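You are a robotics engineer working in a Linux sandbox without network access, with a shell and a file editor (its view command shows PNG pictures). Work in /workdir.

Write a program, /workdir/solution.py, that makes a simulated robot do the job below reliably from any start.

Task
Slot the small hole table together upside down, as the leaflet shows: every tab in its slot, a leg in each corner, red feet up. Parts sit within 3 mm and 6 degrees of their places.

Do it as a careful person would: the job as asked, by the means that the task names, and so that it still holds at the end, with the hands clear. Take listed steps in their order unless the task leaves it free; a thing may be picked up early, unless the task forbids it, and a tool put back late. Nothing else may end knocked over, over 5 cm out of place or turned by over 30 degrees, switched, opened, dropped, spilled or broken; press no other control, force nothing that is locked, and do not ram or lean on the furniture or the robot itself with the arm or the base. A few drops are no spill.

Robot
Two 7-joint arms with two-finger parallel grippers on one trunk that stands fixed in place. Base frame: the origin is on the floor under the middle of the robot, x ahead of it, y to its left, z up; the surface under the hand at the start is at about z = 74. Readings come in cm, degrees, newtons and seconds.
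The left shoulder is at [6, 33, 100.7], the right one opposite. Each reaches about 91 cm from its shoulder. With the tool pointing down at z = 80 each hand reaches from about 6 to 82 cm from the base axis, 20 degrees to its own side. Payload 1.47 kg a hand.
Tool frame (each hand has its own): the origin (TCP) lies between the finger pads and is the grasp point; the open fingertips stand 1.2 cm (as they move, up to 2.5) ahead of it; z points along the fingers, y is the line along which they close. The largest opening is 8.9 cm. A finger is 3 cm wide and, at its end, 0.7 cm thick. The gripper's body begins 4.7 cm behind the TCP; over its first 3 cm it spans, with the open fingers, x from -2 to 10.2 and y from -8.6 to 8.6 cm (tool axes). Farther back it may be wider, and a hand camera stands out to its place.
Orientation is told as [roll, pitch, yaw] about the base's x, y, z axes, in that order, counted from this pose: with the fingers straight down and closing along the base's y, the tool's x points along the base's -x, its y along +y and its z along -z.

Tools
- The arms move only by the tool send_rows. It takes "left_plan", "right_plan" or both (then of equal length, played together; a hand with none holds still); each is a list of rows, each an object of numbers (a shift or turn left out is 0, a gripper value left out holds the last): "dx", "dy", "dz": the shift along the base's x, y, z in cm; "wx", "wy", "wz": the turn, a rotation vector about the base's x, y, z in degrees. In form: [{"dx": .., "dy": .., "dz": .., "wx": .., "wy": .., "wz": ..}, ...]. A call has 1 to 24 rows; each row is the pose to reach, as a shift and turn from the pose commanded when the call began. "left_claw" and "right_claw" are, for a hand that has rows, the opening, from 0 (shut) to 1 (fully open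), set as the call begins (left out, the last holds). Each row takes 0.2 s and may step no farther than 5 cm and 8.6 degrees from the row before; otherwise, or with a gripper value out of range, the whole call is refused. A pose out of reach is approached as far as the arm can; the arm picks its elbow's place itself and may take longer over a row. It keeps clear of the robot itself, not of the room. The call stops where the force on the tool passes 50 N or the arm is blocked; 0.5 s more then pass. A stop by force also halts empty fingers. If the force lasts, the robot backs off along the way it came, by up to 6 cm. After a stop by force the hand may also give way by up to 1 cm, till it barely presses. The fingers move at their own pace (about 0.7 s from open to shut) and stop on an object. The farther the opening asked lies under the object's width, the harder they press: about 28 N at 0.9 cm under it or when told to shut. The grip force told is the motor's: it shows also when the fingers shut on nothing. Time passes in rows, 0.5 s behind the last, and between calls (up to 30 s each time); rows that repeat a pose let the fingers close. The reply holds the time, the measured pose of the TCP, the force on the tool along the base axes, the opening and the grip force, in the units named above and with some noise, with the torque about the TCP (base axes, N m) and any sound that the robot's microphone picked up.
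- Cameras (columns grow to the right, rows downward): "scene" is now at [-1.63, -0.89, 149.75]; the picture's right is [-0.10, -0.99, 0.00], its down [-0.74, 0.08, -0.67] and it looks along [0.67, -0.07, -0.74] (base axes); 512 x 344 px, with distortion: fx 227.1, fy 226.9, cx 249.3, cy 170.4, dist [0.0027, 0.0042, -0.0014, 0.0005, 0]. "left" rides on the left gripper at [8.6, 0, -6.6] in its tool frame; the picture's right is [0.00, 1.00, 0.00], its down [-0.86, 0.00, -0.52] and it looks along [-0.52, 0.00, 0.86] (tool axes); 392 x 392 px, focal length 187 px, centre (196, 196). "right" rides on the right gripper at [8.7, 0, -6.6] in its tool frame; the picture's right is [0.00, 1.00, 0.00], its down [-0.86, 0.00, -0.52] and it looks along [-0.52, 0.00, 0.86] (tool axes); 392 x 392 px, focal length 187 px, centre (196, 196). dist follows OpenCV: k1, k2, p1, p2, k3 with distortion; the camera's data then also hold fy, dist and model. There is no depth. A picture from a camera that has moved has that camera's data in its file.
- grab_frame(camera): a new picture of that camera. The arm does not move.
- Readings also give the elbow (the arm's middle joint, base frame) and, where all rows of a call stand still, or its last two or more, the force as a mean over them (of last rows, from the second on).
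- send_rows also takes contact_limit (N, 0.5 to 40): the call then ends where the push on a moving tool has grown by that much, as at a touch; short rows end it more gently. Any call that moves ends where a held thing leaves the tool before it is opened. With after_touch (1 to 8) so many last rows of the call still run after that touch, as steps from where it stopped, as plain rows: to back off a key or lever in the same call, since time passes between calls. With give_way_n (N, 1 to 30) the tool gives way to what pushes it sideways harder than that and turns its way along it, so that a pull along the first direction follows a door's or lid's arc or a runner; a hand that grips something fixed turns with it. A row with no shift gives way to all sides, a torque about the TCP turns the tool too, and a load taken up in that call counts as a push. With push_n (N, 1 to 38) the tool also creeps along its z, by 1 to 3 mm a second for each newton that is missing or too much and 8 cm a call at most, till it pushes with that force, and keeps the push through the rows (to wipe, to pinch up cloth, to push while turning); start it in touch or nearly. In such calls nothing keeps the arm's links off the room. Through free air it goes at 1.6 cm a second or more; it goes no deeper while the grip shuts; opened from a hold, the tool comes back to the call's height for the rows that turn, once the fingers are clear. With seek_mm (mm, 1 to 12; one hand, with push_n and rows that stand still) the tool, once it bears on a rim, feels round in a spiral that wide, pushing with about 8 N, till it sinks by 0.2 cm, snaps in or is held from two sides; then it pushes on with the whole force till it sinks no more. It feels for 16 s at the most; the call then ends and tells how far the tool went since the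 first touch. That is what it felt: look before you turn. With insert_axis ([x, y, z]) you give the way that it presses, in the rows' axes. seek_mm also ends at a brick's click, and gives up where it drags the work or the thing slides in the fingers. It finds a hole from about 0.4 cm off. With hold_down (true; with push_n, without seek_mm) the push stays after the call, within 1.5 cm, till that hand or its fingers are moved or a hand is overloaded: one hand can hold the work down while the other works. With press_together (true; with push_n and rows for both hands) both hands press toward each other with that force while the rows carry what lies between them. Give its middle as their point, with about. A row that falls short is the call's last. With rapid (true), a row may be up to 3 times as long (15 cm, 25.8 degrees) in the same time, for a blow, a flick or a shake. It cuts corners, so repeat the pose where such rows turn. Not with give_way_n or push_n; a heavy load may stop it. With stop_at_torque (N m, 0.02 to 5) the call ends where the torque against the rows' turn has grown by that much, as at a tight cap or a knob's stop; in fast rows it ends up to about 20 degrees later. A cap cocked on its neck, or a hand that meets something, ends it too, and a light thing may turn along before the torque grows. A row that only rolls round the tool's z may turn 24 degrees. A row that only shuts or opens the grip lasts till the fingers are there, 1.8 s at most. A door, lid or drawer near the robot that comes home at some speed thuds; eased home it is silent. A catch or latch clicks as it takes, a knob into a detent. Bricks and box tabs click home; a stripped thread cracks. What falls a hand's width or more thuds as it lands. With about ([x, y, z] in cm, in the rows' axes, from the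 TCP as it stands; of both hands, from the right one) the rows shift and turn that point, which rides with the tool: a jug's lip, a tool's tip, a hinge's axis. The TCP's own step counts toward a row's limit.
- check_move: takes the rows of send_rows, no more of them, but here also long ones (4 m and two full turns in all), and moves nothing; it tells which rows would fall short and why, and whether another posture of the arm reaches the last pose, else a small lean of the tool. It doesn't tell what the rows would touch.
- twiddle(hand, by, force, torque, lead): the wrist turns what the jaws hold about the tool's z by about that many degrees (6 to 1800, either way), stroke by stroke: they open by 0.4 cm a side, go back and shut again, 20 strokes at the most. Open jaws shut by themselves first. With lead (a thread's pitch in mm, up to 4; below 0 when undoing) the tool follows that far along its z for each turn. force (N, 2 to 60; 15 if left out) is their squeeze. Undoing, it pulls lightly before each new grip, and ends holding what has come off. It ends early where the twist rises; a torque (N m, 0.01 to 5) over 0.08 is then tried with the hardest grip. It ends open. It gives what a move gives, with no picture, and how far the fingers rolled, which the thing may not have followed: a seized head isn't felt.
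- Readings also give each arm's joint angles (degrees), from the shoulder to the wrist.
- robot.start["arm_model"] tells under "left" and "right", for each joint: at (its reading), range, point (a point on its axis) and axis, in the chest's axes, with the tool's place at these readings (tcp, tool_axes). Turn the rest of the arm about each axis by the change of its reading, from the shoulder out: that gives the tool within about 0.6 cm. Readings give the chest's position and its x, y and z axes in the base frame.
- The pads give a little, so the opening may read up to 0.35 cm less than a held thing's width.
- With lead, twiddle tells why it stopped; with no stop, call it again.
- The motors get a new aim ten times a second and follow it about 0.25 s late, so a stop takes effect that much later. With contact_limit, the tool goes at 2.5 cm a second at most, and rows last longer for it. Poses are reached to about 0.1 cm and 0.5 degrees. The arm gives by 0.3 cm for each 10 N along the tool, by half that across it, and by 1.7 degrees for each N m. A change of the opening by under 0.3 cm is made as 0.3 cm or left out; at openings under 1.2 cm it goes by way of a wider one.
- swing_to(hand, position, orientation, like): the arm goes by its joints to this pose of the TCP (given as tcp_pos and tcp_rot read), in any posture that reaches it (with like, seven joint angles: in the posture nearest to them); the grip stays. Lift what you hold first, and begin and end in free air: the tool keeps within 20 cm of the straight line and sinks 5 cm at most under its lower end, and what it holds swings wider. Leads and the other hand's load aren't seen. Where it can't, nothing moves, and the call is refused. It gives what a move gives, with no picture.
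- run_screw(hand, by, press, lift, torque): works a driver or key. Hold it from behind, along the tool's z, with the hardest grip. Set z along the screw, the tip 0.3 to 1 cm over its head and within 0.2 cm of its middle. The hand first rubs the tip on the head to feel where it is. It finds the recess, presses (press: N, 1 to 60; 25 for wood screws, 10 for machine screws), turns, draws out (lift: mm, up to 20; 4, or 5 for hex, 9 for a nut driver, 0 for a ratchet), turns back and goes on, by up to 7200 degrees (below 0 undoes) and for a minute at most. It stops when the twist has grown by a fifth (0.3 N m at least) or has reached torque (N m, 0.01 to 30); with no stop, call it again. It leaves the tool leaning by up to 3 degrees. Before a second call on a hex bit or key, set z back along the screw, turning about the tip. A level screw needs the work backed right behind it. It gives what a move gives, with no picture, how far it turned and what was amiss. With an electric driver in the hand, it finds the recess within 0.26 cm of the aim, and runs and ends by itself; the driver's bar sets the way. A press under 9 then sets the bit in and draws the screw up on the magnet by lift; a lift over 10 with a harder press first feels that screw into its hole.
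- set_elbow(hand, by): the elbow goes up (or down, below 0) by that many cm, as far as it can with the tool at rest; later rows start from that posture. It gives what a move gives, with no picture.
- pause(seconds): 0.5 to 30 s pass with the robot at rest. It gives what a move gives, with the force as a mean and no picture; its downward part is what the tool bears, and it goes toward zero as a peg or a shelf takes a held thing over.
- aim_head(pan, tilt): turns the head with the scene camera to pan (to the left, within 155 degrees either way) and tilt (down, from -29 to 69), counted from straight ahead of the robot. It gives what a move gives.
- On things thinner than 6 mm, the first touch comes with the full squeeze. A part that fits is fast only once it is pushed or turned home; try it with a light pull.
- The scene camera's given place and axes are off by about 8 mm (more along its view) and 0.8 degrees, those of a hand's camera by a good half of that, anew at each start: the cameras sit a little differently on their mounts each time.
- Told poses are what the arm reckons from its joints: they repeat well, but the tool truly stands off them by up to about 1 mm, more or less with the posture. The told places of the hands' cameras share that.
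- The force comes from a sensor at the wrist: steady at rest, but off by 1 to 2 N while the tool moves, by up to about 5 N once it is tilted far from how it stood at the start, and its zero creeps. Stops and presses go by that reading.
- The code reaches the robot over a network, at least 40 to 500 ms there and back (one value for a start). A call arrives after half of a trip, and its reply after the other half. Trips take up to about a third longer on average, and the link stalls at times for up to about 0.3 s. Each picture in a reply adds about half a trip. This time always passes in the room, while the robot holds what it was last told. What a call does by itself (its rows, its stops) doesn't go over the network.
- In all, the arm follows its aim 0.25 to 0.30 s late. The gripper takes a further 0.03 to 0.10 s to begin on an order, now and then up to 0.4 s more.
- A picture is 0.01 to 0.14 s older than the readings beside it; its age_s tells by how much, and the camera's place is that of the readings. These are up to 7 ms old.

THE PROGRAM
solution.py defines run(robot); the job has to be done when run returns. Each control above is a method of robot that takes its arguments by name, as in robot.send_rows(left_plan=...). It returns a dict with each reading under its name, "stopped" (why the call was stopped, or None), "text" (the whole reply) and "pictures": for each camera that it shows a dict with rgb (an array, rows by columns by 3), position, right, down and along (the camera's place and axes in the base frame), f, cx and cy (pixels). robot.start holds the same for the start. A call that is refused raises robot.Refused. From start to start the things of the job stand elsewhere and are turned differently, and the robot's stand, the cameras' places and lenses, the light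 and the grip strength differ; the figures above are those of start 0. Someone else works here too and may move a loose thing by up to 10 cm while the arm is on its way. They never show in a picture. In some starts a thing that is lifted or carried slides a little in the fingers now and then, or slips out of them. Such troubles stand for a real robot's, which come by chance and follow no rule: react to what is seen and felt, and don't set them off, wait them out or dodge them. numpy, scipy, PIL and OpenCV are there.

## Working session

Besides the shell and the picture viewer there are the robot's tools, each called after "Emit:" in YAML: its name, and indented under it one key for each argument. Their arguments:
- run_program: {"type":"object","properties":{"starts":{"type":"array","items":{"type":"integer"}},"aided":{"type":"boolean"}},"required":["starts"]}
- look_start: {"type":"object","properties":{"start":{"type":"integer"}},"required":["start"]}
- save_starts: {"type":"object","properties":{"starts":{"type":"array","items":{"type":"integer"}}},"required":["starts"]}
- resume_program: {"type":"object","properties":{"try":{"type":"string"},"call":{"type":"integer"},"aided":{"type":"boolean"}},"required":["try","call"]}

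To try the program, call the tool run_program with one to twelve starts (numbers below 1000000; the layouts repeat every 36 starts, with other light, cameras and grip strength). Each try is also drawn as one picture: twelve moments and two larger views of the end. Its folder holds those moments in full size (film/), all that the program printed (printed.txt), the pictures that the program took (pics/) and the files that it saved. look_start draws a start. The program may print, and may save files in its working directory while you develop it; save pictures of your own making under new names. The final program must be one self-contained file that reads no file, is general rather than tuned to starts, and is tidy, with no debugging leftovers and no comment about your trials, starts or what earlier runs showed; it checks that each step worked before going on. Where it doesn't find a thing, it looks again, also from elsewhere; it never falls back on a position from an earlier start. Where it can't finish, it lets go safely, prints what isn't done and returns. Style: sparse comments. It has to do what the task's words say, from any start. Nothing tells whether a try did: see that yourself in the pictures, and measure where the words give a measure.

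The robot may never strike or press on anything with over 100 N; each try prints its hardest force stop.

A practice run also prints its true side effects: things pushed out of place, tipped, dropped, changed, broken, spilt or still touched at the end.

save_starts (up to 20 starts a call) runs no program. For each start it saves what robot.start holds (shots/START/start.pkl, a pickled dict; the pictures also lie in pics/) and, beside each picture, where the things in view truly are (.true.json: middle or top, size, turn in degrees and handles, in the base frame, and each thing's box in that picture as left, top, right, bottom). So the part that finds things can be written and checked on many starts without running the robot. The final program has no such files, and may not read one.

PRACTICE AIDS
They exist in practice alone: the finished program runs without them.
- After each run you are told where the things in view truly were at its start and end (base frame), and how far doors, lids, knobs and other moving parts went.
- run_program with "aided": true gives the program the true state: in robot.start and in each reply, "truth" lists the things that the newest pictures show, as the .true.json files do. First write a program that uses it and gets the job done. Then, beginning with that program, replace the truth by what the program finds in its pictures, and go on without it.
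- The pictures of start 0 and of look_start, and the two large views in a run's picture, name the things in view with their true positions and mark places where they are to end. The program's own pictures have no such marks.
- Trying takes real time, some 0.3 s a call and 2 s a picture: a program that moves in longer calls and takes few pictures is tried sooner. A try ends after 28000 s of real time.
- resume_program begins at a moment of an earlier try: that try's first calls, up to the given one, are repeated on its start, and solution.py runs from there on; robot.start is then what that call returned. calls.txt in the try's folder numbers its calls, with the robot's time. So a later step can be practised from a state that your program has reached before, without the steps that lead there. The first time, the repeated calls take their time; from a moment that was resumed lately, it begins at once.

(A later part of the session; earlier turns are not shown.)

View /workdir/v/a.png

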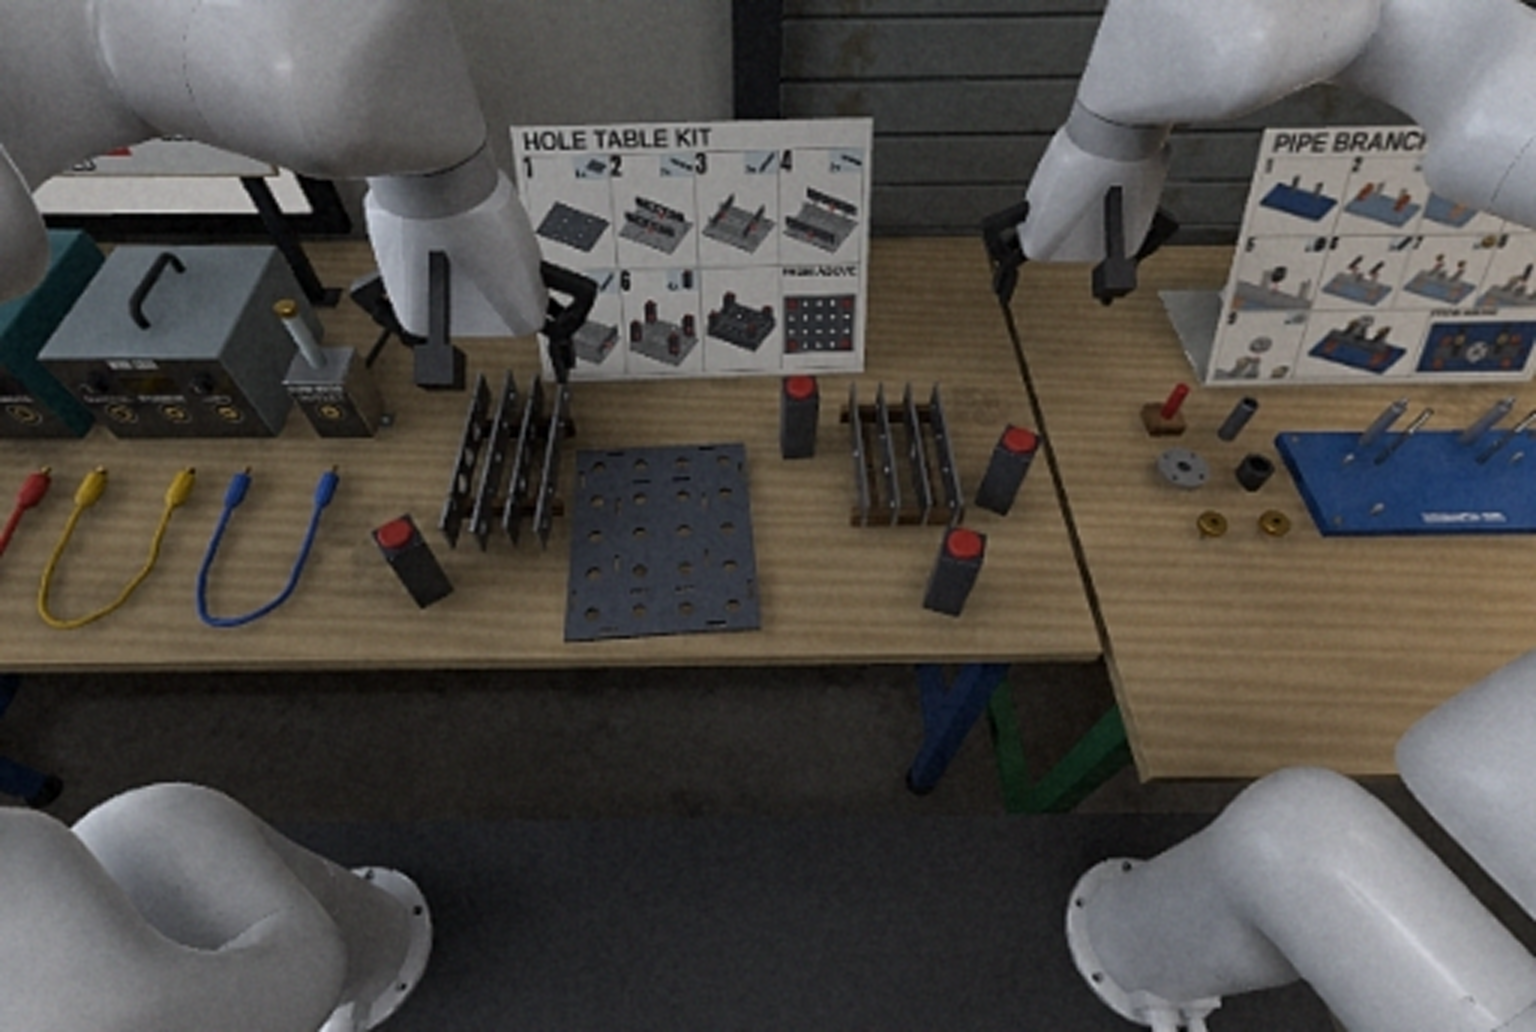

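View /workdir/v/b.png

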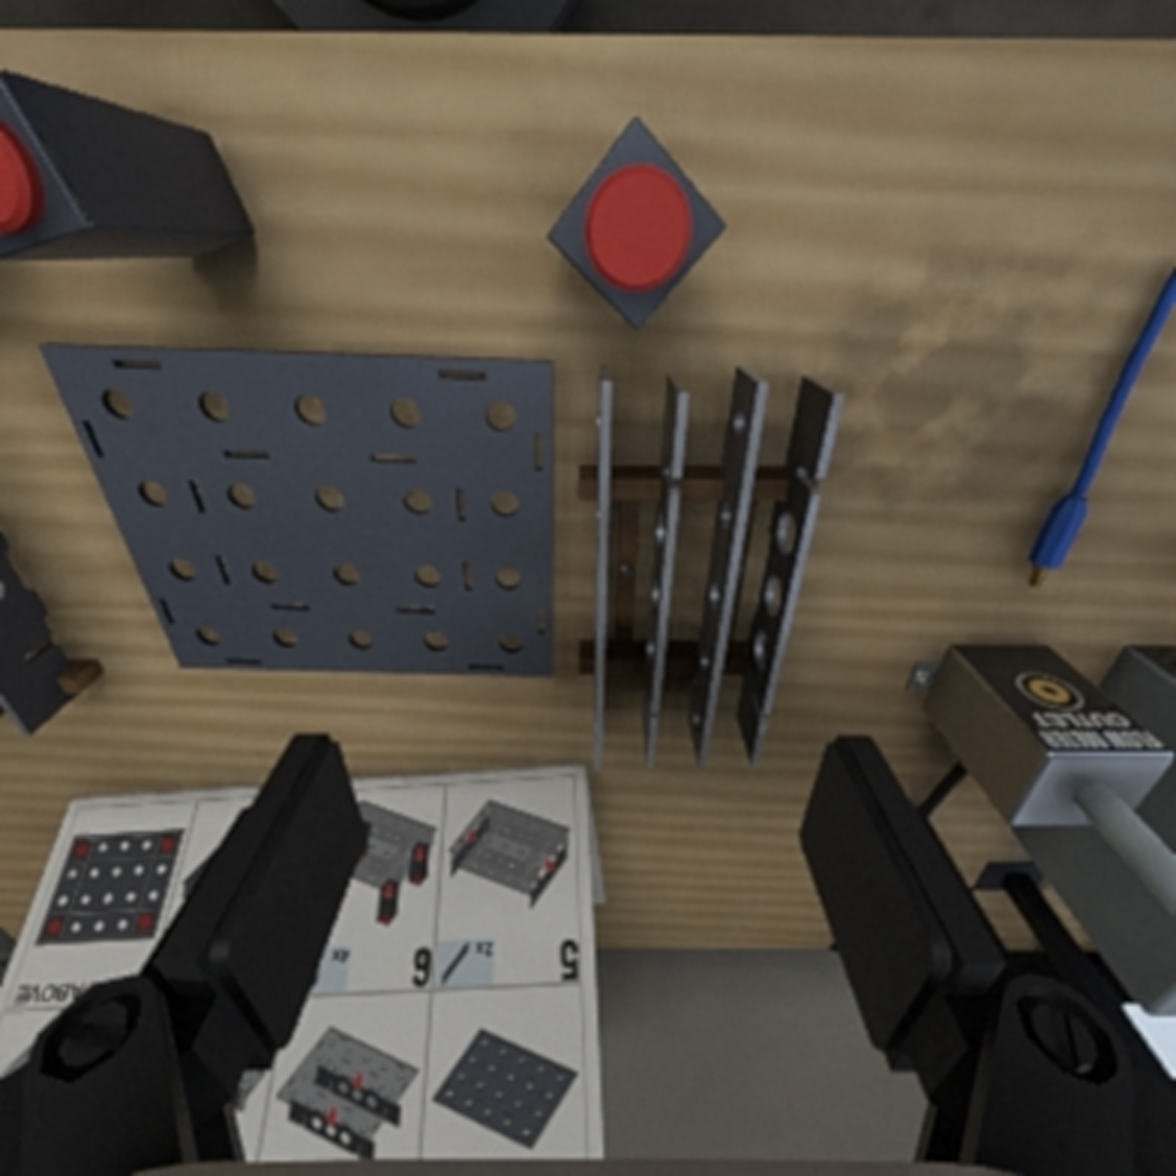

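```bash
cd /workdir; cat > devlib.py <<'E'
import numpy as np, cv2, json, pickle, time
from scipy.spatial.transform import Rotation as Rot
R0=np.diag([-1.,1,-1])
def rot(rpy): return Rot.from_euler('xyz',rpy,degrees=True).as_matrix()@R0
class D:
    def __init__(s,robot):
        s.r=robot; s.last=dict(robot.start); s.n=0
    def pose(s,h): return np.array(s.last[h+'_tcp_pos'],float),rot(s.last[h+'_tcp_rot'])
    def up(s,o):
        s.last.update(o); return o
    def move(s,h,p,R=None,step=4.5,claw=None,**kw):
        p0,Ra=s.pose(h)
        if R is None: R=Ra
        d=np.array(p,float)-p0; w=Rot.from_matrix(R@Ra.T).as_rotvec(degrees=True)
        n=int(max(1,np.ceil(np.linalg.norm(d)/step),np.ceil(np.linalg.norm(w)/8)))
        m=min(n,24)
        rows=[dict(zip(('dx','dy','dz','wx','wy','wz'),map(float,np.r_[d,w]*(i+1)/n))) for i in range(m)]
        if claw is not None: kw[h+'_claw']=claw
        o=s.up(s.r.send_rows(**{h+'_plan':rows},**kw))
        if m<n and not o['stopped']: return s.move(h,p,R,step)
        print('move',h,np.round(p,2),'->',o[h+'_tcp_pos'],o[h+'_tcp_rot'],o[h+'_contact_force'],o[h+'_grip_width'],o['stopped'],list(o['pictures']) if 'pictures' in o else None)
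        return o
    def cam(s,h,eye,target,roll=0):
        a=np.array(target,float)-eye; a/=np.linalg.norm(a)
        yaw=np.degrees(np.arctan2(a[1],a[0])); el=np.degrees(np.arcsin(-a[2]))
        R=rot([0,el-58.9,yaw])
        return s.move(h,np.array(eye)-R@[8.6,0,-6.6],R)
    def snap(s,c,name):
        o=s.up(s.r.grab_frame(camera=c)); p=o['pictures'][c]
        pickle.dump(dict(pic=p,state={k:v for k,v in o.items() if k!='pictures'}),open(name+'.pkl','wb'))
        cv2.imwrite(name+'.png',p['rgb'][:,:,::-1]); return p
E
cat devlib.py > solution.py; cat >> solution.py <<'E'
def run(robot):
    d=D(robot)
    print(robot.start.keys())
    o=d.move('left',[42,18,106]); print(o['text']); print(o.keys())
    d.move('left',[50,10,100],rot([0,0,0]))
    d.cam('left',[52,11,101],[78,11,84]); d.snap('left','leaf0')
    d.cam('left',[56,19,97],[76,19,87]); d.snap('left','leaf1')
    d.cam('left',[56,4,97],[76,4,87]); d.snap('left','leaf2')
    d.cam('left',[52,4,93],[72,4,79]); d.snap('left','leaf3')
    d.cam('left',[52,17,93],[72,17,79]); d.snap('left','leaf4')
    d.move('left',[50,10,100],rot([0,0,0]))
    d.move('left',[47,9.5,86],rot([0,0,0])); d.snap('left','plate0')
    d.move('left',[47,9.5,92],rot([0,25,0])); d.snap('left','plate1')
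E
```

```text
(no output)
```

Emit:
run_program:
  starts: [11]
  aided: true

```text
start 11: the program ran to its end; ended at 13 s after 17 calls; force stops 0; side effects: none; picture: runs/004_start11/film.png
truly, at the start (base frame, cm): slotted hole plate middle [47.6, 9.5, 74.3], turned -177.0 degrees; long rib middle [57.0, 32.6, 76.9], turned 0.0 degrees; long apron middle [57.0, 29.2, 76.9], turned 0.0 degrees; long rib middle [57.0, 25.8, 76.9], turned 0.0 degrees; long apron middle [57.0, 22.4, 76.9], turned 0.0 degrees; cross rib middle [57.0, -13.4, 76.9], turned 0.0 degrees; short apron middle [57.0, -16.8, 76.9], turned 0.0 degrees; cross rib middle [57.0, -20.2, 76.9], turned 0.0 degrees; short apron middle [57.0, -23.6, 76.9], turned 0.0 degrees; square tube leg middle [60.6, -6.4, 79.5], turned -85.0 degrees; square tube leg middle [52.3, -29.5, 79.5], turned -122.0 degrees; square tube leg middle [41.0, 34.5, 79.5], turned -144.0 degrees; square tube leg middle [39.2, -21.4, 79.5], turned -17.0 degrees; stop peg middle [63.6, -52.5, 77.5], turned -90.0 degrees; pipe flange middle [55.4, -52.0, 74.9], turned -90.0 degrees; knurled nut middle [47.6, -53.0, 74.8], turned -90.0 degrees
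truly, at the end (base frame, cm): slotted hole plate middle [47.6, 9.5, 74.3], turned -177.0 degrees; long rib middle [57.0, 32.6, 76.9], turned 0.0 degrees; long apron middle [57.0, 29.2, 76.9], turned 0.0 degrees; long rib middle [57.0, 25.8, 76.9], turned 0.0 degrees; long apron middle [57.0, 22.4, 76.9], turned 0.0 degrees; cross rib middle [57.0, -13.4, 76.9], turned 0.0 degrees; short apron middle [57.0, -16.8, 76.9], turned 0.0 degrees; cross rib middle [57.0, -20.2, 76.9], turned 0.0 degrees; short apron middle [57.0, -23.6, 76.9], turned 0.0 degrees; square tube leg middle [60.6, -6.4, 79.5], turned -85.0 degrees; square tube leg middle [52.3, -29.5, 79.5], turned -122.0 degrees; square tube leg middle [41.0, 34.5, 79.5], turned -144.0 degrees; square tube leg middle [39.2, -21.4, 79.5], turned -17.0 degrees; stop peg middle [63.6, -52.5, 77.5], turned -90.0 degrees; pipe flange middle [55.4, -52.0, 74.9], turned -90.0 degrees; leaflet middle [82.0, 5.5, 87.3], turned -88.0 degrees
ip_width', 'left_grip_force', 'left_joint angles', 'left_elbow', 'right_tcp_pos', 'right_tcp_rot', 'right_contact_force', 'right_torque', 'right_grip_width', 'right_grip_force', 'right_joint angles', 'right_elbow', 'chest position', 'chest axes', 'head pan, tilt', 'truth', 'pictures', 'arm_model'])
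move left [ 42  18 106] -> [42.0, 18.0, 106.0] [0.1, 0.1, 0.1] [0.3, 0.0, 0.1] 8.9 None []
clock: 0.8
left_tcp_pos: [42.0, 18.0, 106.0]
left_tcp_rot: [0.1, 0.1, 0.1]
left_contact_force: [0.3, 0.0, 0.1]
left_torque: [0.0, 0.05, 0.0]
left_grip_width: 8.9
left_grip_force: 0.0
left_joint angles: [39.0, -17.8, -14.0, 119.2, -4.3, 78.3, -153.4]
left_elbow: [3.6, 36.59, 130.2]
right_tcp_pos: [58.06, -29.72, 100.17]
right_tcp_rot: [0.0, 0.0, 0.0]
right_contact_force: [0.1, 0.0, 0.0]
right_torque: [0.0, 0.01, 0.0]
right_grip_width: 8.9
right_grip_force: 0.0
right_joint angles: [117.2, -42.0, -89.9, 97.7, -42.2, 84.4, -147.5]
right_elbow: [19.6, -48.0, 122.49]
left joints allow a turn about the tool's z of: [20.0, -340.0]
chest position: [-0.01, -0.01, 100.72]
chest axes: [[1.0, 0.0, 0.0], [0.0, 1.0, 0.0], [0.0, 0.0, 1.0]]
head pan, tilt: [-0.4, 54.7]
dict_keys(['stopped', 'text', 'clock', 'left_tcp_pos', 'left_tcp_rot', 'left_contact_force', 'left_torque', 'left_grip_width', 'left_grip_force', 'left_joint angles', 'left_elbow', 'right_tcp_pos', 'right_tcp_rot', 'right_contact_force', 'right_torque', 'right_grip_width', 'right_grip_force', 'right_joint angles', 'right_elbow', "left joints allow a turn about the tool's z of", 'chest position', 'chest axes', 'head pan, tilt', 'truth', 'pictures'])
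move left [ 50  10 100] -> [50.0, 9.96, 100.0] [0.2, 0.3, 0.0] [0.7, 0.2, 0.1] 8.9 None []
move left [62.61 11.   98.79] -> [62.63, 11.03, 98.88] [-0.4, -25.6, 0.1] [-0.5, 0.0, 0.7] 8.9 None []
move left [66.8  19.   96.02] -> [66.77, 18.91, 95.93] [0.2, -32.7, -0.2] [-0.7, -0.1, 1.2] 8.9 None []
move left [66.8   4.   96.02] -> [66.91, 4.15, 96.01] [0.3, -32.2, 0.0] [-0.4, 1.0, 1.1] 8.9 None []
move left [62.54  4.   90.45] -> [62.4, 3.89, 90.46] [-0.1, -24.0, 0.1] [-0.6, 0.2, 0.5] 8.9 None []
move left [62.54 17.   90.45] -> [62.59, 17.05, 90.5] [-0.3, -24.0, 0.0] [-0.7, -0.2, 0.6] 8.9 None []
move left [ 50  10 100] -> [50.01, 10.01, 99.93] [0.0, -0.3, -0.1] [0.2, 0.4, 0.0] 8.9 None []
move left [47.   9.5 86. ] -> [46.96, 9.45, 85.99] [0.1, 0.2, 0.0] [0.2, -0.3, 0.3] 8.9 None []
move left [47.   9.5 92. ] -> [47.02, 9.49, 92.05] [0.2, 25.0, -0.1] [0.9, -0.7, -0.8] 8.9 None []
```

```bash
cd /workdir; ls -R runs/004_start11 | head -60; cat runs/004_start11/calls.txt; cd runs/004_start11; python3 -c "
import cv2,numpy as np
ims=[cv2.resize(cv2.imread(f'leaf{i}.png')[::-1,::-1],None,fx=2.5,fy=2.5,interpolation=cv2.INTER_CUBIC) for i in range(5)]
cv2.imwrite('/workdir/v/a.png',np.vstack([np.hstack(ims[1:3]),np.hstack([ims[4],ims[3]])]))
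cv2.imwrite('/workdir/v/b.png',ims[0])
"
```

```text
runs/004_start11:
calls.txt
film
film.png
leaf0.pkl
leaf0.png
leaf1.pkl
leaf1.png
leaf2.pkl
leaf2.png
leaf3.pkl
leaf3.png
leaf4.pkl
leaf4.png
pics
plate0.pkl
plate0.png
plate1.pkl
plate1.png
printed.txt
solution.py

runs/004_start11/film:
00_0s.png
01_0s.png
02_6s.png
03_6s.png
04_6s.png
05_6s.png
06_12s.png
07_12s.png
08_12s.png
09_12s.png
10_13s.png
11_13s.png

runs/004_start11/pics:
000_left.json
000_left.png
000_right.json
000_right.png
000_scene.json
000_scene.png
004_left.json
004_left.png
006_left.json
006_left.png
009_left.json
009_left.png
011_left.json
011_left.png
013_left.json
013_left.png
017_left.json
017_left.png
019_left.json
019_left.png
1 0.8 s send_rows
2 1.9 s send_rows
3 3.3 s send_rows
4 3.4 s grab_frame
5 4.6 s send_rows
6 4.6 s grab_frame
7 6.0 s send_rows
8 6.1 s grab_frame
9 7.3 s send_rows
10 7.3 s grab_frame
11 8.7 s send_rows
12 8.9 s grab_frame
13 10.3 s send_rows
14 11.7 s send_rows
15 11.8 s grab_frame
16 13.4 s send_rows
17 13.4 s grab_frame
```

View /workdir/v/a.png

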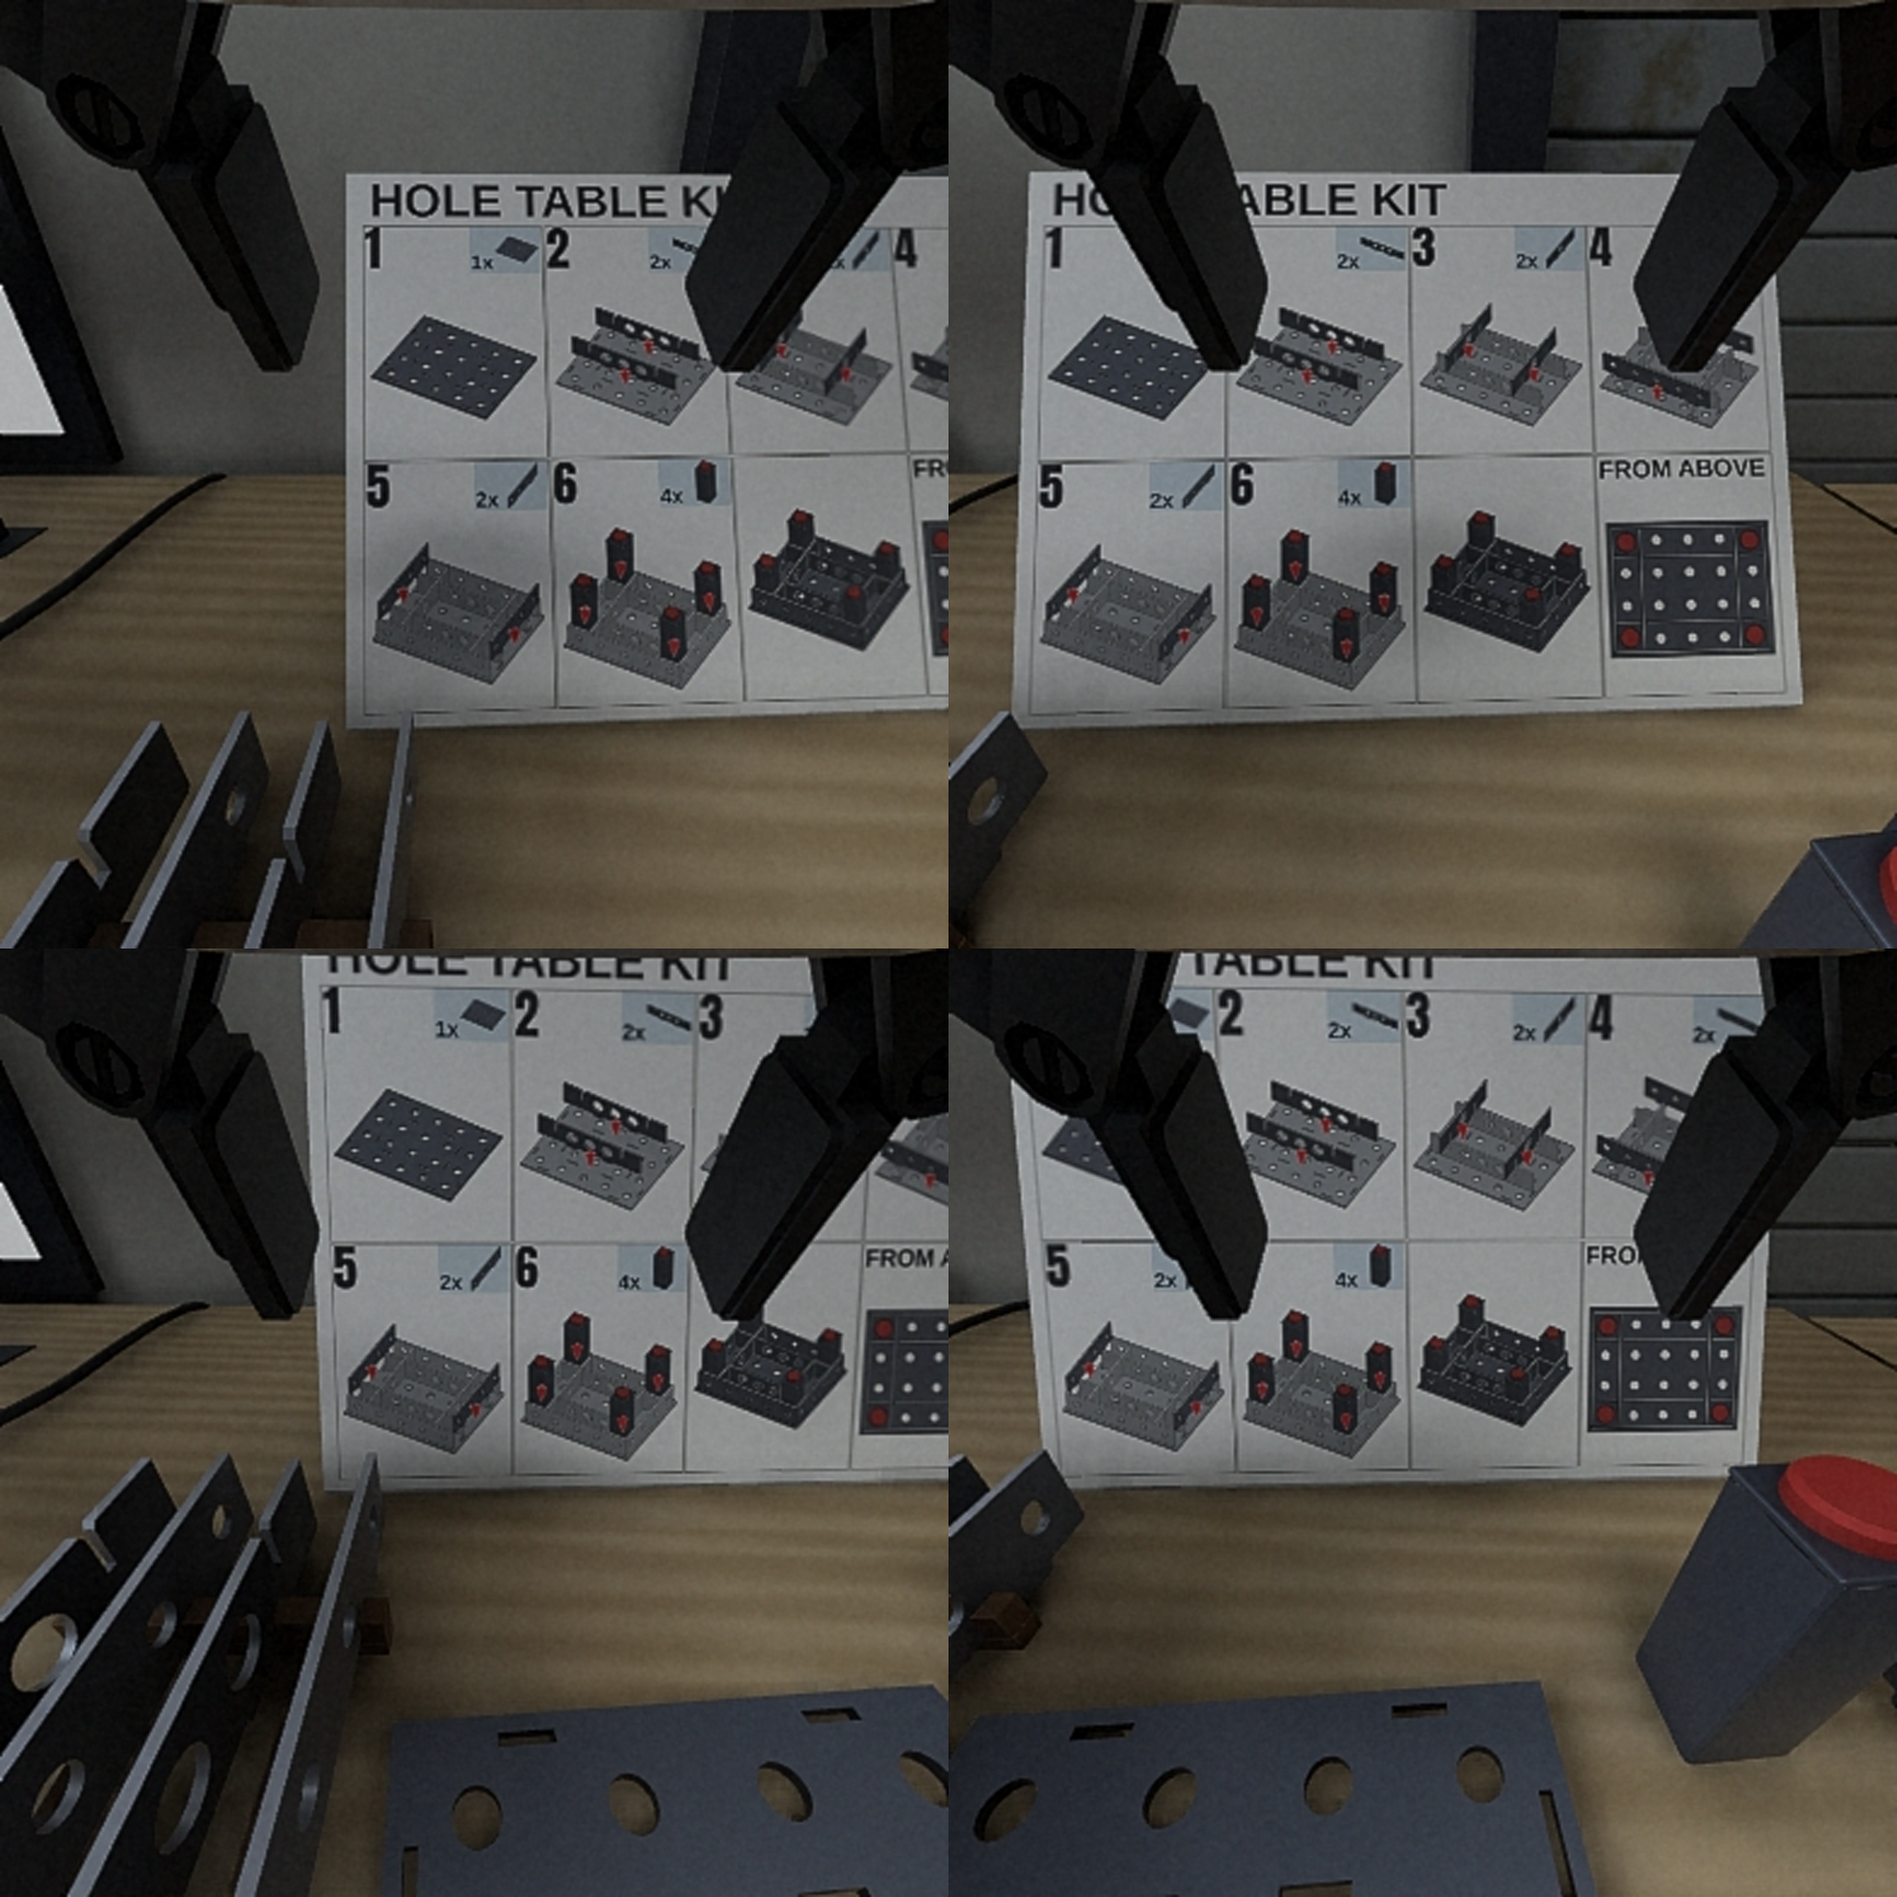

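View /workdir/runs/004_start11/film.png

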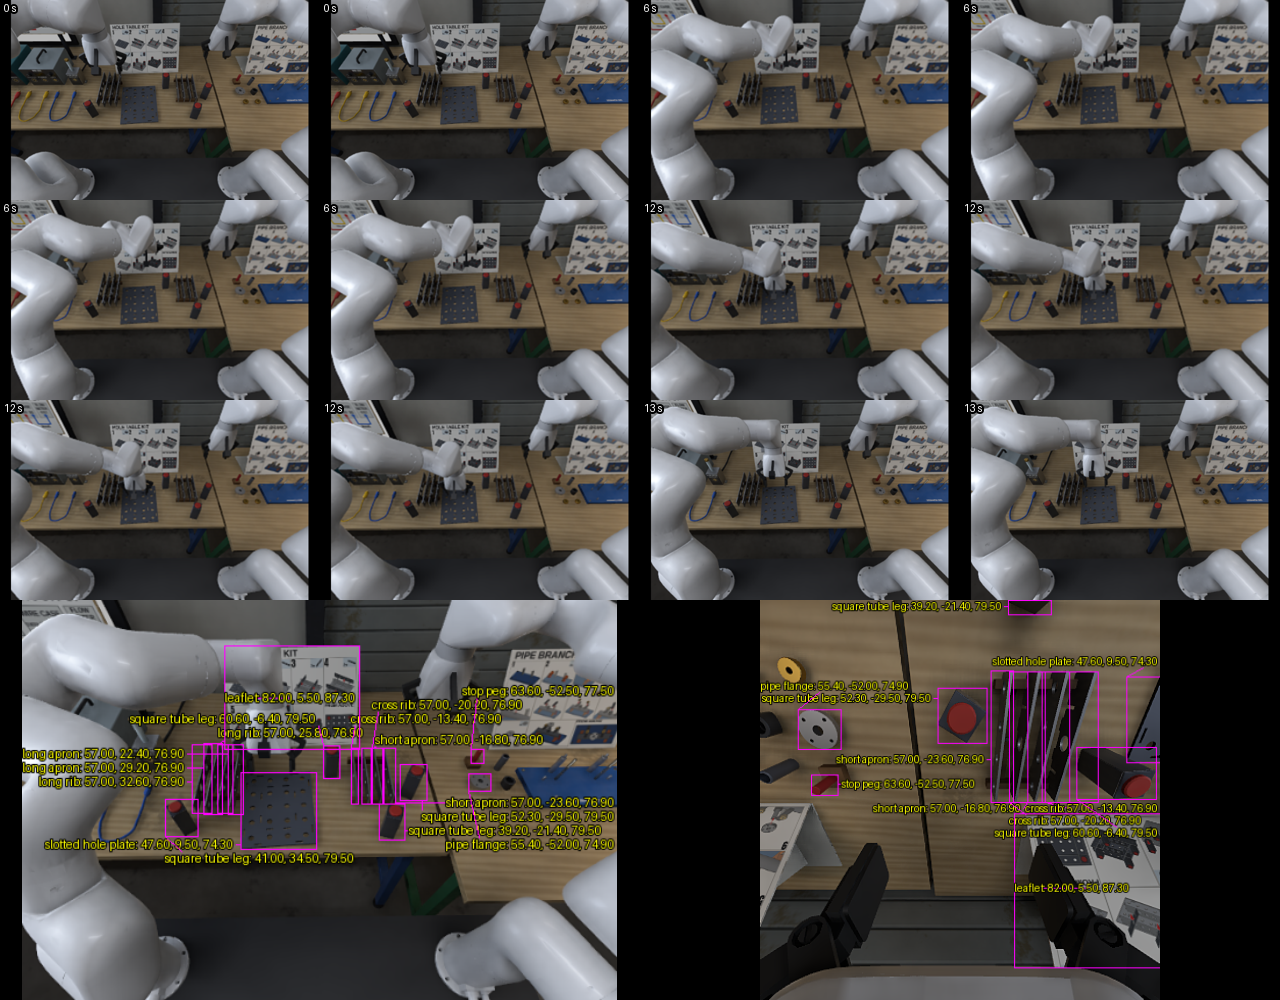

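```bash
cd /workdir; cat > vt.py <<'E'
import numpy as np, cv2, pickle, json
def load(p):
    if p.endswith('.pkl'): return pickle.load(open(p,'rb'))['pic']
    d=json.load(open(p[:-4]+'.json')); d={k:(np.array(v) if isinstance(v,list) else v) for k,v in d.items()}
    d['rgb']=cv2.imread(p)[:,:,::-1].copy(); return d
def proj(p,X):
    d=np.asarray(X,float)-p['position']; z=d@p['along']
    return np.stack([p['cx']+p['f']*(d@p['right'])/z,p['cy']+p.get('fy',p['f'])*(d@p['down'])/z],-1)
def rect(p,o,u,v,w,h,s,off=0.5):
    a,b=np.meshgrid((np.arange(int(w*s))+.5)/s-w/2,(np.arange(int(h*s))+.5)/s-h/2)
    X=np.array(o)+a[...,None]*np.array(u)+b[...,None]*np.array(v)
    q=(proj(p,X)-off).astype(np.float32)
    return cv2.remap(p['rgb'],q[...,0],q[...,1],cv2.INTER_CUBIC)
def save(n,im,g=1): cv2.imwrite('/workdir/v/'+n+'.png',np.clip(im[:,:,::-1].astype(float)*g,0,255).astype(np.uint8))
E
python3 -c "
from vt import *
a=np.radians(3);u=[np.cos(a),np.sin(a),0];v=[np.sin(a),-np.cos(a),0]
ims=[rect(load(f'runs/004_start11/plate{i}.pkl'),[47.6,9.5,74.6],u,v,28,24,30) for i in range(2)]
save('a',np.hstack(ims),1.8)
"
```

```text
(no output)
```

View /workdir/v/a.png

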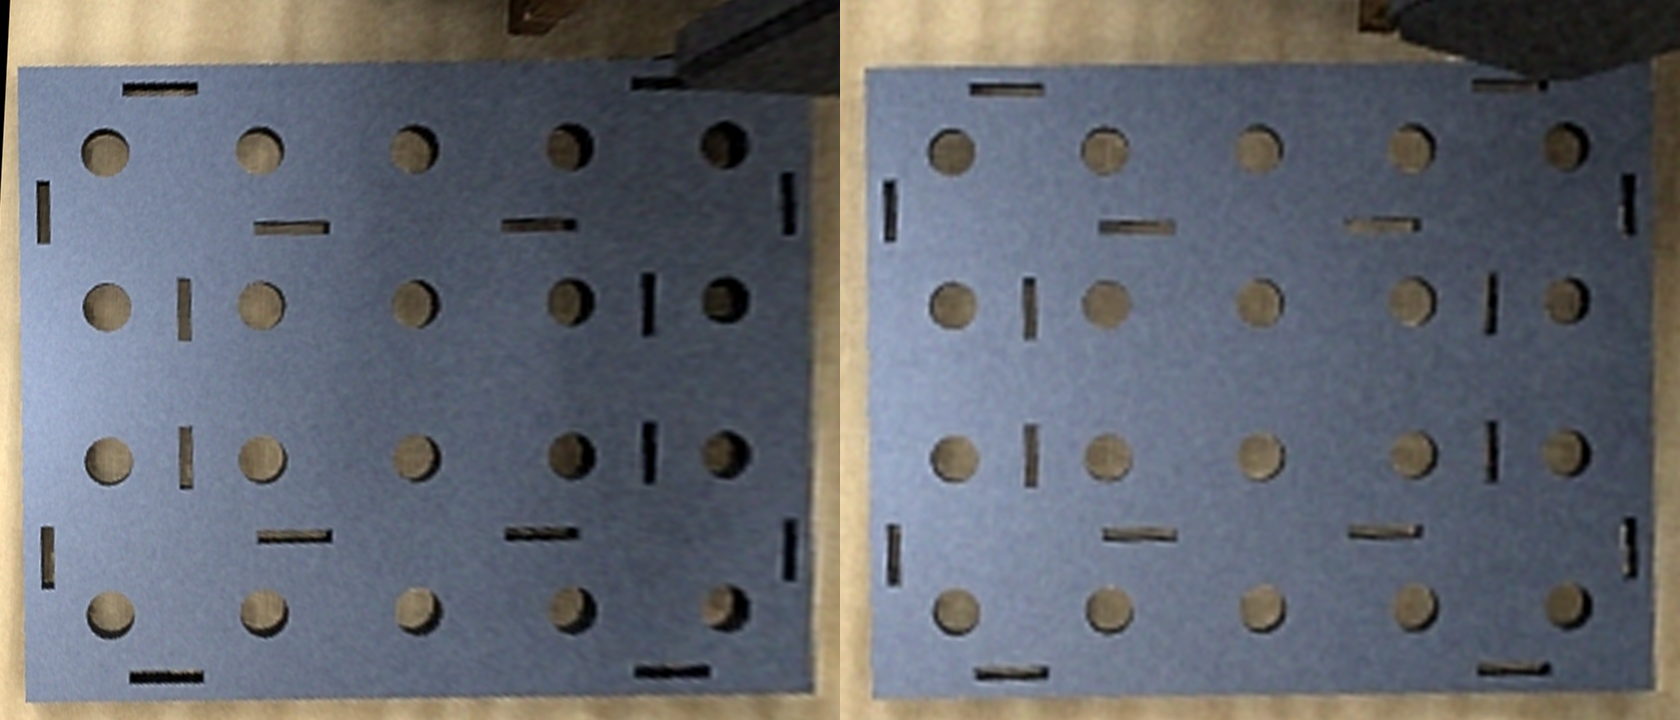

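```bash
cd /workdir; cat devlib.py > solution.py; cat >> solution.py <<'E'
def show(o,h): print('   ',o['clock'],o[h+'_tcp_pos'],o[h+'_tcp_rot'],o[h+'_contact_force'],o[h+'_torque'],o[h+'_grip_width'],o[h+'_grip_force'],o[h+'_joint angles'],o[h+'_elbow'])
def run(robot):
    d=D(robot)
    d.move('right',[45,-25,102])
    o=d.up(robot.swing_to(hand='left',position=[52,20,98],orientation=[0,0,90])); show(o,'left'); print(o['text'])
    for i in range(3): o=d.up(robot.pause(seconds=0.5)); show(o,'left')
    k=0
    for p,r in [([58,17,90],[0,0,90]),([56,14,86],[0,15,130]),([58,17,90],[0,0,180]),([58,17,95],[0,25,180]),([58,19,88],[0,-10,225]),([58,17,90],[0,0,270]),([58,17,84],[0,10,290])]:
        o=d.move('left',p,rot(r)); show(o,'left')
        for i in range(2): o=d.up(robot.pause(seconds=0.5)); show(o,'left')
        pic=d.snap('left',f'cl{k}'); k+=1
        print(pic['position'],pic['right'],pic['down'],pic['along'],pic['age_s'])
    for dx in [0.02,0.02,0.05,-0.02,-0.02,-0.05]:
        o=d.up(robot.send_rows(left_plan=[dict(dx=dx,wz=dx*4)])); show(o,'left')
    d.move('left',[58,17,92],rot([0,0,180]))
    for name,y in [('la',32.4),('lr',35.8)]:
        d.move('left',[57,y,92],rot([0,0,180]),claw=0.25); d.snap('left',name+'_above')
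        d.move('left',[57,y,84],rot([0,0,180])); d.snap('left',name+'_near')
        o=d.move('left',[57,y,79.5],rot([0,0,180]),contact_limit=8); show(o,'left')
        o=d.up(robot.send_rows(left_plan=[{}],left_claw=0)); show(o,'left'); d.snap('left',name+'_grip')
        o=d.move('left',[57,y,88]); o=d.up(robot.pause(seconds=1)); show(o,'left'); d.snap('left',name+'_held')
        d.move('left',[55,12,92])
        d.move('right',[50,-10,100],rot([0,0,-20])) if name=='la' else None
        if name=='la': o=d.up(robot.swing_to(hand='right',position=[52,-8,98],orientation=[0,-10,90])); show(o,'right')
        d.cam('right',[55,-12,99],[55,12,90]); d.snap('right',name+'_side'); d.snap('scene',name+'_scene')
        d.move('left',[57,y,88]); d.move('left',[57,y,79.5],contact_limit=8); d.up(robot.send_rows(left_plan=[{}],left_claw=0.25)); d.move('left',[57,y,92])
E
```

```text
(no output)
```

Emit:
run_program:
  starts: [15]

```text
start 15: the program ran to its end; ended at 105 s after 78 calls; force stops 0; side effects: none; picture: runs/005_start15/film.png
truly, at the start (base frame, cm): slotted hole plate middle [58.8, 16.7, 74.3], turned -94.0 degrees; long rib middle [57.0, 42.6, 76.9], turned 0.0 degrees; long apron middle [57.0, 39.2, 76.9], turned 0.0 degrees; long rib middle [57.0, 35.8, 76.9], turned 0.0 degrees; long apron middle [57.0, 32.4, 76.9], turned 0.0 degrees; cross rib middle [57.0, -3.4, 76.9], turned 0.0 degrees; short apron middle [57.0, -6.8, 76.9], turned 0.0 degrees; cross rib middle [57.0, -10.2, 76.9], turned 0.0 degrees; short apron middle [57.0, -13.6, 76.9], turned 0.0 degrees; square tube leg middle [41.6, 6.6, 79.5], turned -33.0 degrees; square tube leg middle [39.6, -5.0, 79.5], turned -32.0 degrees; square tube leg middle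 [39.4, 29.8, 79.5], turned 174.0 degrees; square tube leg middle [43.2, 15.4, 79.5], turned -37.0 degrees; blue plug middle [54.7, 59.3, 74.8], turned -90.0 degrees; blue hose middle [43.5, 64.5, 74.5]
truly, at the end (base frame, cm): slotted hole plate middle [58.8, 16.7, 74.3], turned -94.0 degrees; long rib middle [57.0, 42.6, 76.9], turned 0.0 degrees; long apron middle [57.0, 39.2, 76.9], turned 0.0 degrees; long rib middle [57.1, 35.9, 76.9], turned 0.0 degrees; long apron middle [56.9, 32.4, 76.9], turned 0.0 degrees; cross rib middle [57.0, -3.4, 76.9], turned 0.0 degrees; short apron middle [57.0, -6.8, 76.9], turned 0.0 degrees; cross rib middle [57.0, -10.2, 76.9], turned 0.0 degrees; short apron middle [57.0, -13.6, 76.9], turned 0.0 degrees; square tube leg middle [41.6, 6.6, 79.5], turned -33.0 degrees; square tube leg middle [39.6, -5.0, 79.5], turned -32.0 degrees; square tube leg middle [39.4, 29.8, 79.5], turned 174.0 degrees; square tube leg middle [43.2, 15.4, 79.5], turned -37.0 degrees; blue plug middle [54.7, 59.3, 74.8], turned -90.0 degrees; leaflet middle [86.3, 16.8, 87.3], turned -97.0 degrees; blue hose middle [43.5, 64.5, 74.5]
now the measured one []
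    61.4 [57.08, 32.37, 88.03] [0.1, 0.1, -179.8] [-0.1, 0.1, -0.1] [-0.01, -0.01, -0.01] 0.0 22.8 [23.8, 14.6, -24.6, 115.2, 7.8, 51.7, -4.8] [17.8, 30.2, 127.9]
move left [55 12 92] -> [55.07, 12.11, 92.03] [0.0, 0.1, -179.7] [0.4, 0.9, -0.2] 0.0 None []
move right [ 50 -10 100] -> [49.94, -10.2, 99.98] [0.0, -0.1, -20.0] [-0.2, 0.0, -0.1] 8.89 None []
    72.1 [52.02, -7.98, 98.04] [-0.1, -9.8, 89.8] [-0.2, 0.1, -0.2] [-0.01, -0.02, 0.0] 8.89 0.0 [32.7, 6.6, -8.0, 108.3, 11.1, 61.4, 110.0] [13.6, -29.02, 129.2]
move right [55.   -1.16 99.16] -> [54.99, -1.2, 99.2] [-0.1, -38.3, 90.3] [-0.2, 0.1, -0.6] 8.89 None []
move left [57.  32.4 88. ] -> [56.99, 32.33, 88.1] [0.1, 0.1, -179.9] [0.0, 0.0, -0.3] 0.0 None []
move left [57.  32.4 79.5] -> [57.08, 32.29, 81.91] [0.1, 0.1, -179.8] [0.0, 0.0, 0.1] 0.0 stopped in row 2 (left hand): the force on the tool changed by as much as was asked; the commanded pose now lies on the row's line, as far along as the tool got []
move left [57.  32.4 92. ] -> [56.9, 32.38, 91.91] [0.1, 0.1, -179.8] [0.1, -0.1, -0.3] 2.18 None []
move left [57.  35.8 92. ] -> [57.05, 35.85, 92.08] [0.1, 0.1, -179.8] [0.2, 0.2, 0.1] 2.18 None []
move left [57.  35.8 84. ] -> [57.03, 35.76, 84.06] [0.0, 0.1, 179.8] [-0.1, 0.2, 0.2] 2.18 None []
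move left [57.  35.8 79.5] -> [56.95, 35.85, 79.4] [0.0, 0.0, 179.9] [-0.1, 0.1, 0.0] 2.18 None []
    88.5 [56.95, 35.85, 79.4] [0.0, 0.0, 179.9] [-0.1, 0.1, 0.0] [-0.02, -0.03, -0.02] 2.18 0.0 [17.3, 23.6, -21.2, 118.8, 13.0, 39.8, -12.4] [22.11, 29.99, 125.6]
    89.8 [56.92, 35.82, 79.4] [0.0, 0.0, 179.9] [0.1, -0.1, 0.1] [-0.04, 0.01, -0.01] 0.39 26.3 [17.3, 23.6, -21.2, 118.8, 13.0, 39.7, -12.4] [21.98, 30.0, 125.6]
move left [57.  35.8 88. ] -> [56.98, 35.75, 87.94] [-0.1, -0.1, 179.9] [0.1, 0.3, -3.0] 0.39 None []
    93.0 [57.0, 35.76, 87.96] [0.0, 0.0, 179.9] [-0.1, 0.4, -3.0] [-0.06, -0.02, -0.02] 0.39 26.4 [19.0, 14.5, -23.4, 115.2, 7.2, 51.7, -8.3] [17.99, 31.1, 127.91]
move left [55 12 92] -> [55.05, 12.05, 92.08] [-0.1, 0.0, -180.0] [0.5, 0.6, -3.1] 0.39 None []
move right [55.   -1.16 99.16] -> [54.94, -1.17, 99.12] [0.0, -38.3, 90.3] [-0.2, 0.2, -0.9] 8.89 None []
move left [57.  35.8 88. ] -> [56.99, 35.75, 87.95] [0.0, 0.0, 179.8] [0.2, -0.7, -2.6] 0.39 None []
move left [57.  35.8 79.5] -> [56.95, 35.86, 79.5] [0.0, 0.0, 179.9] [0.0, -0.1, -2.8] 0.39 None []
move left [57.  35.8 92. ] -> [56.93, 35.72, 91.94] [-0.1, 0.0, 179.9] [0.0, 0.0, -0.9] 2.18 None []
```

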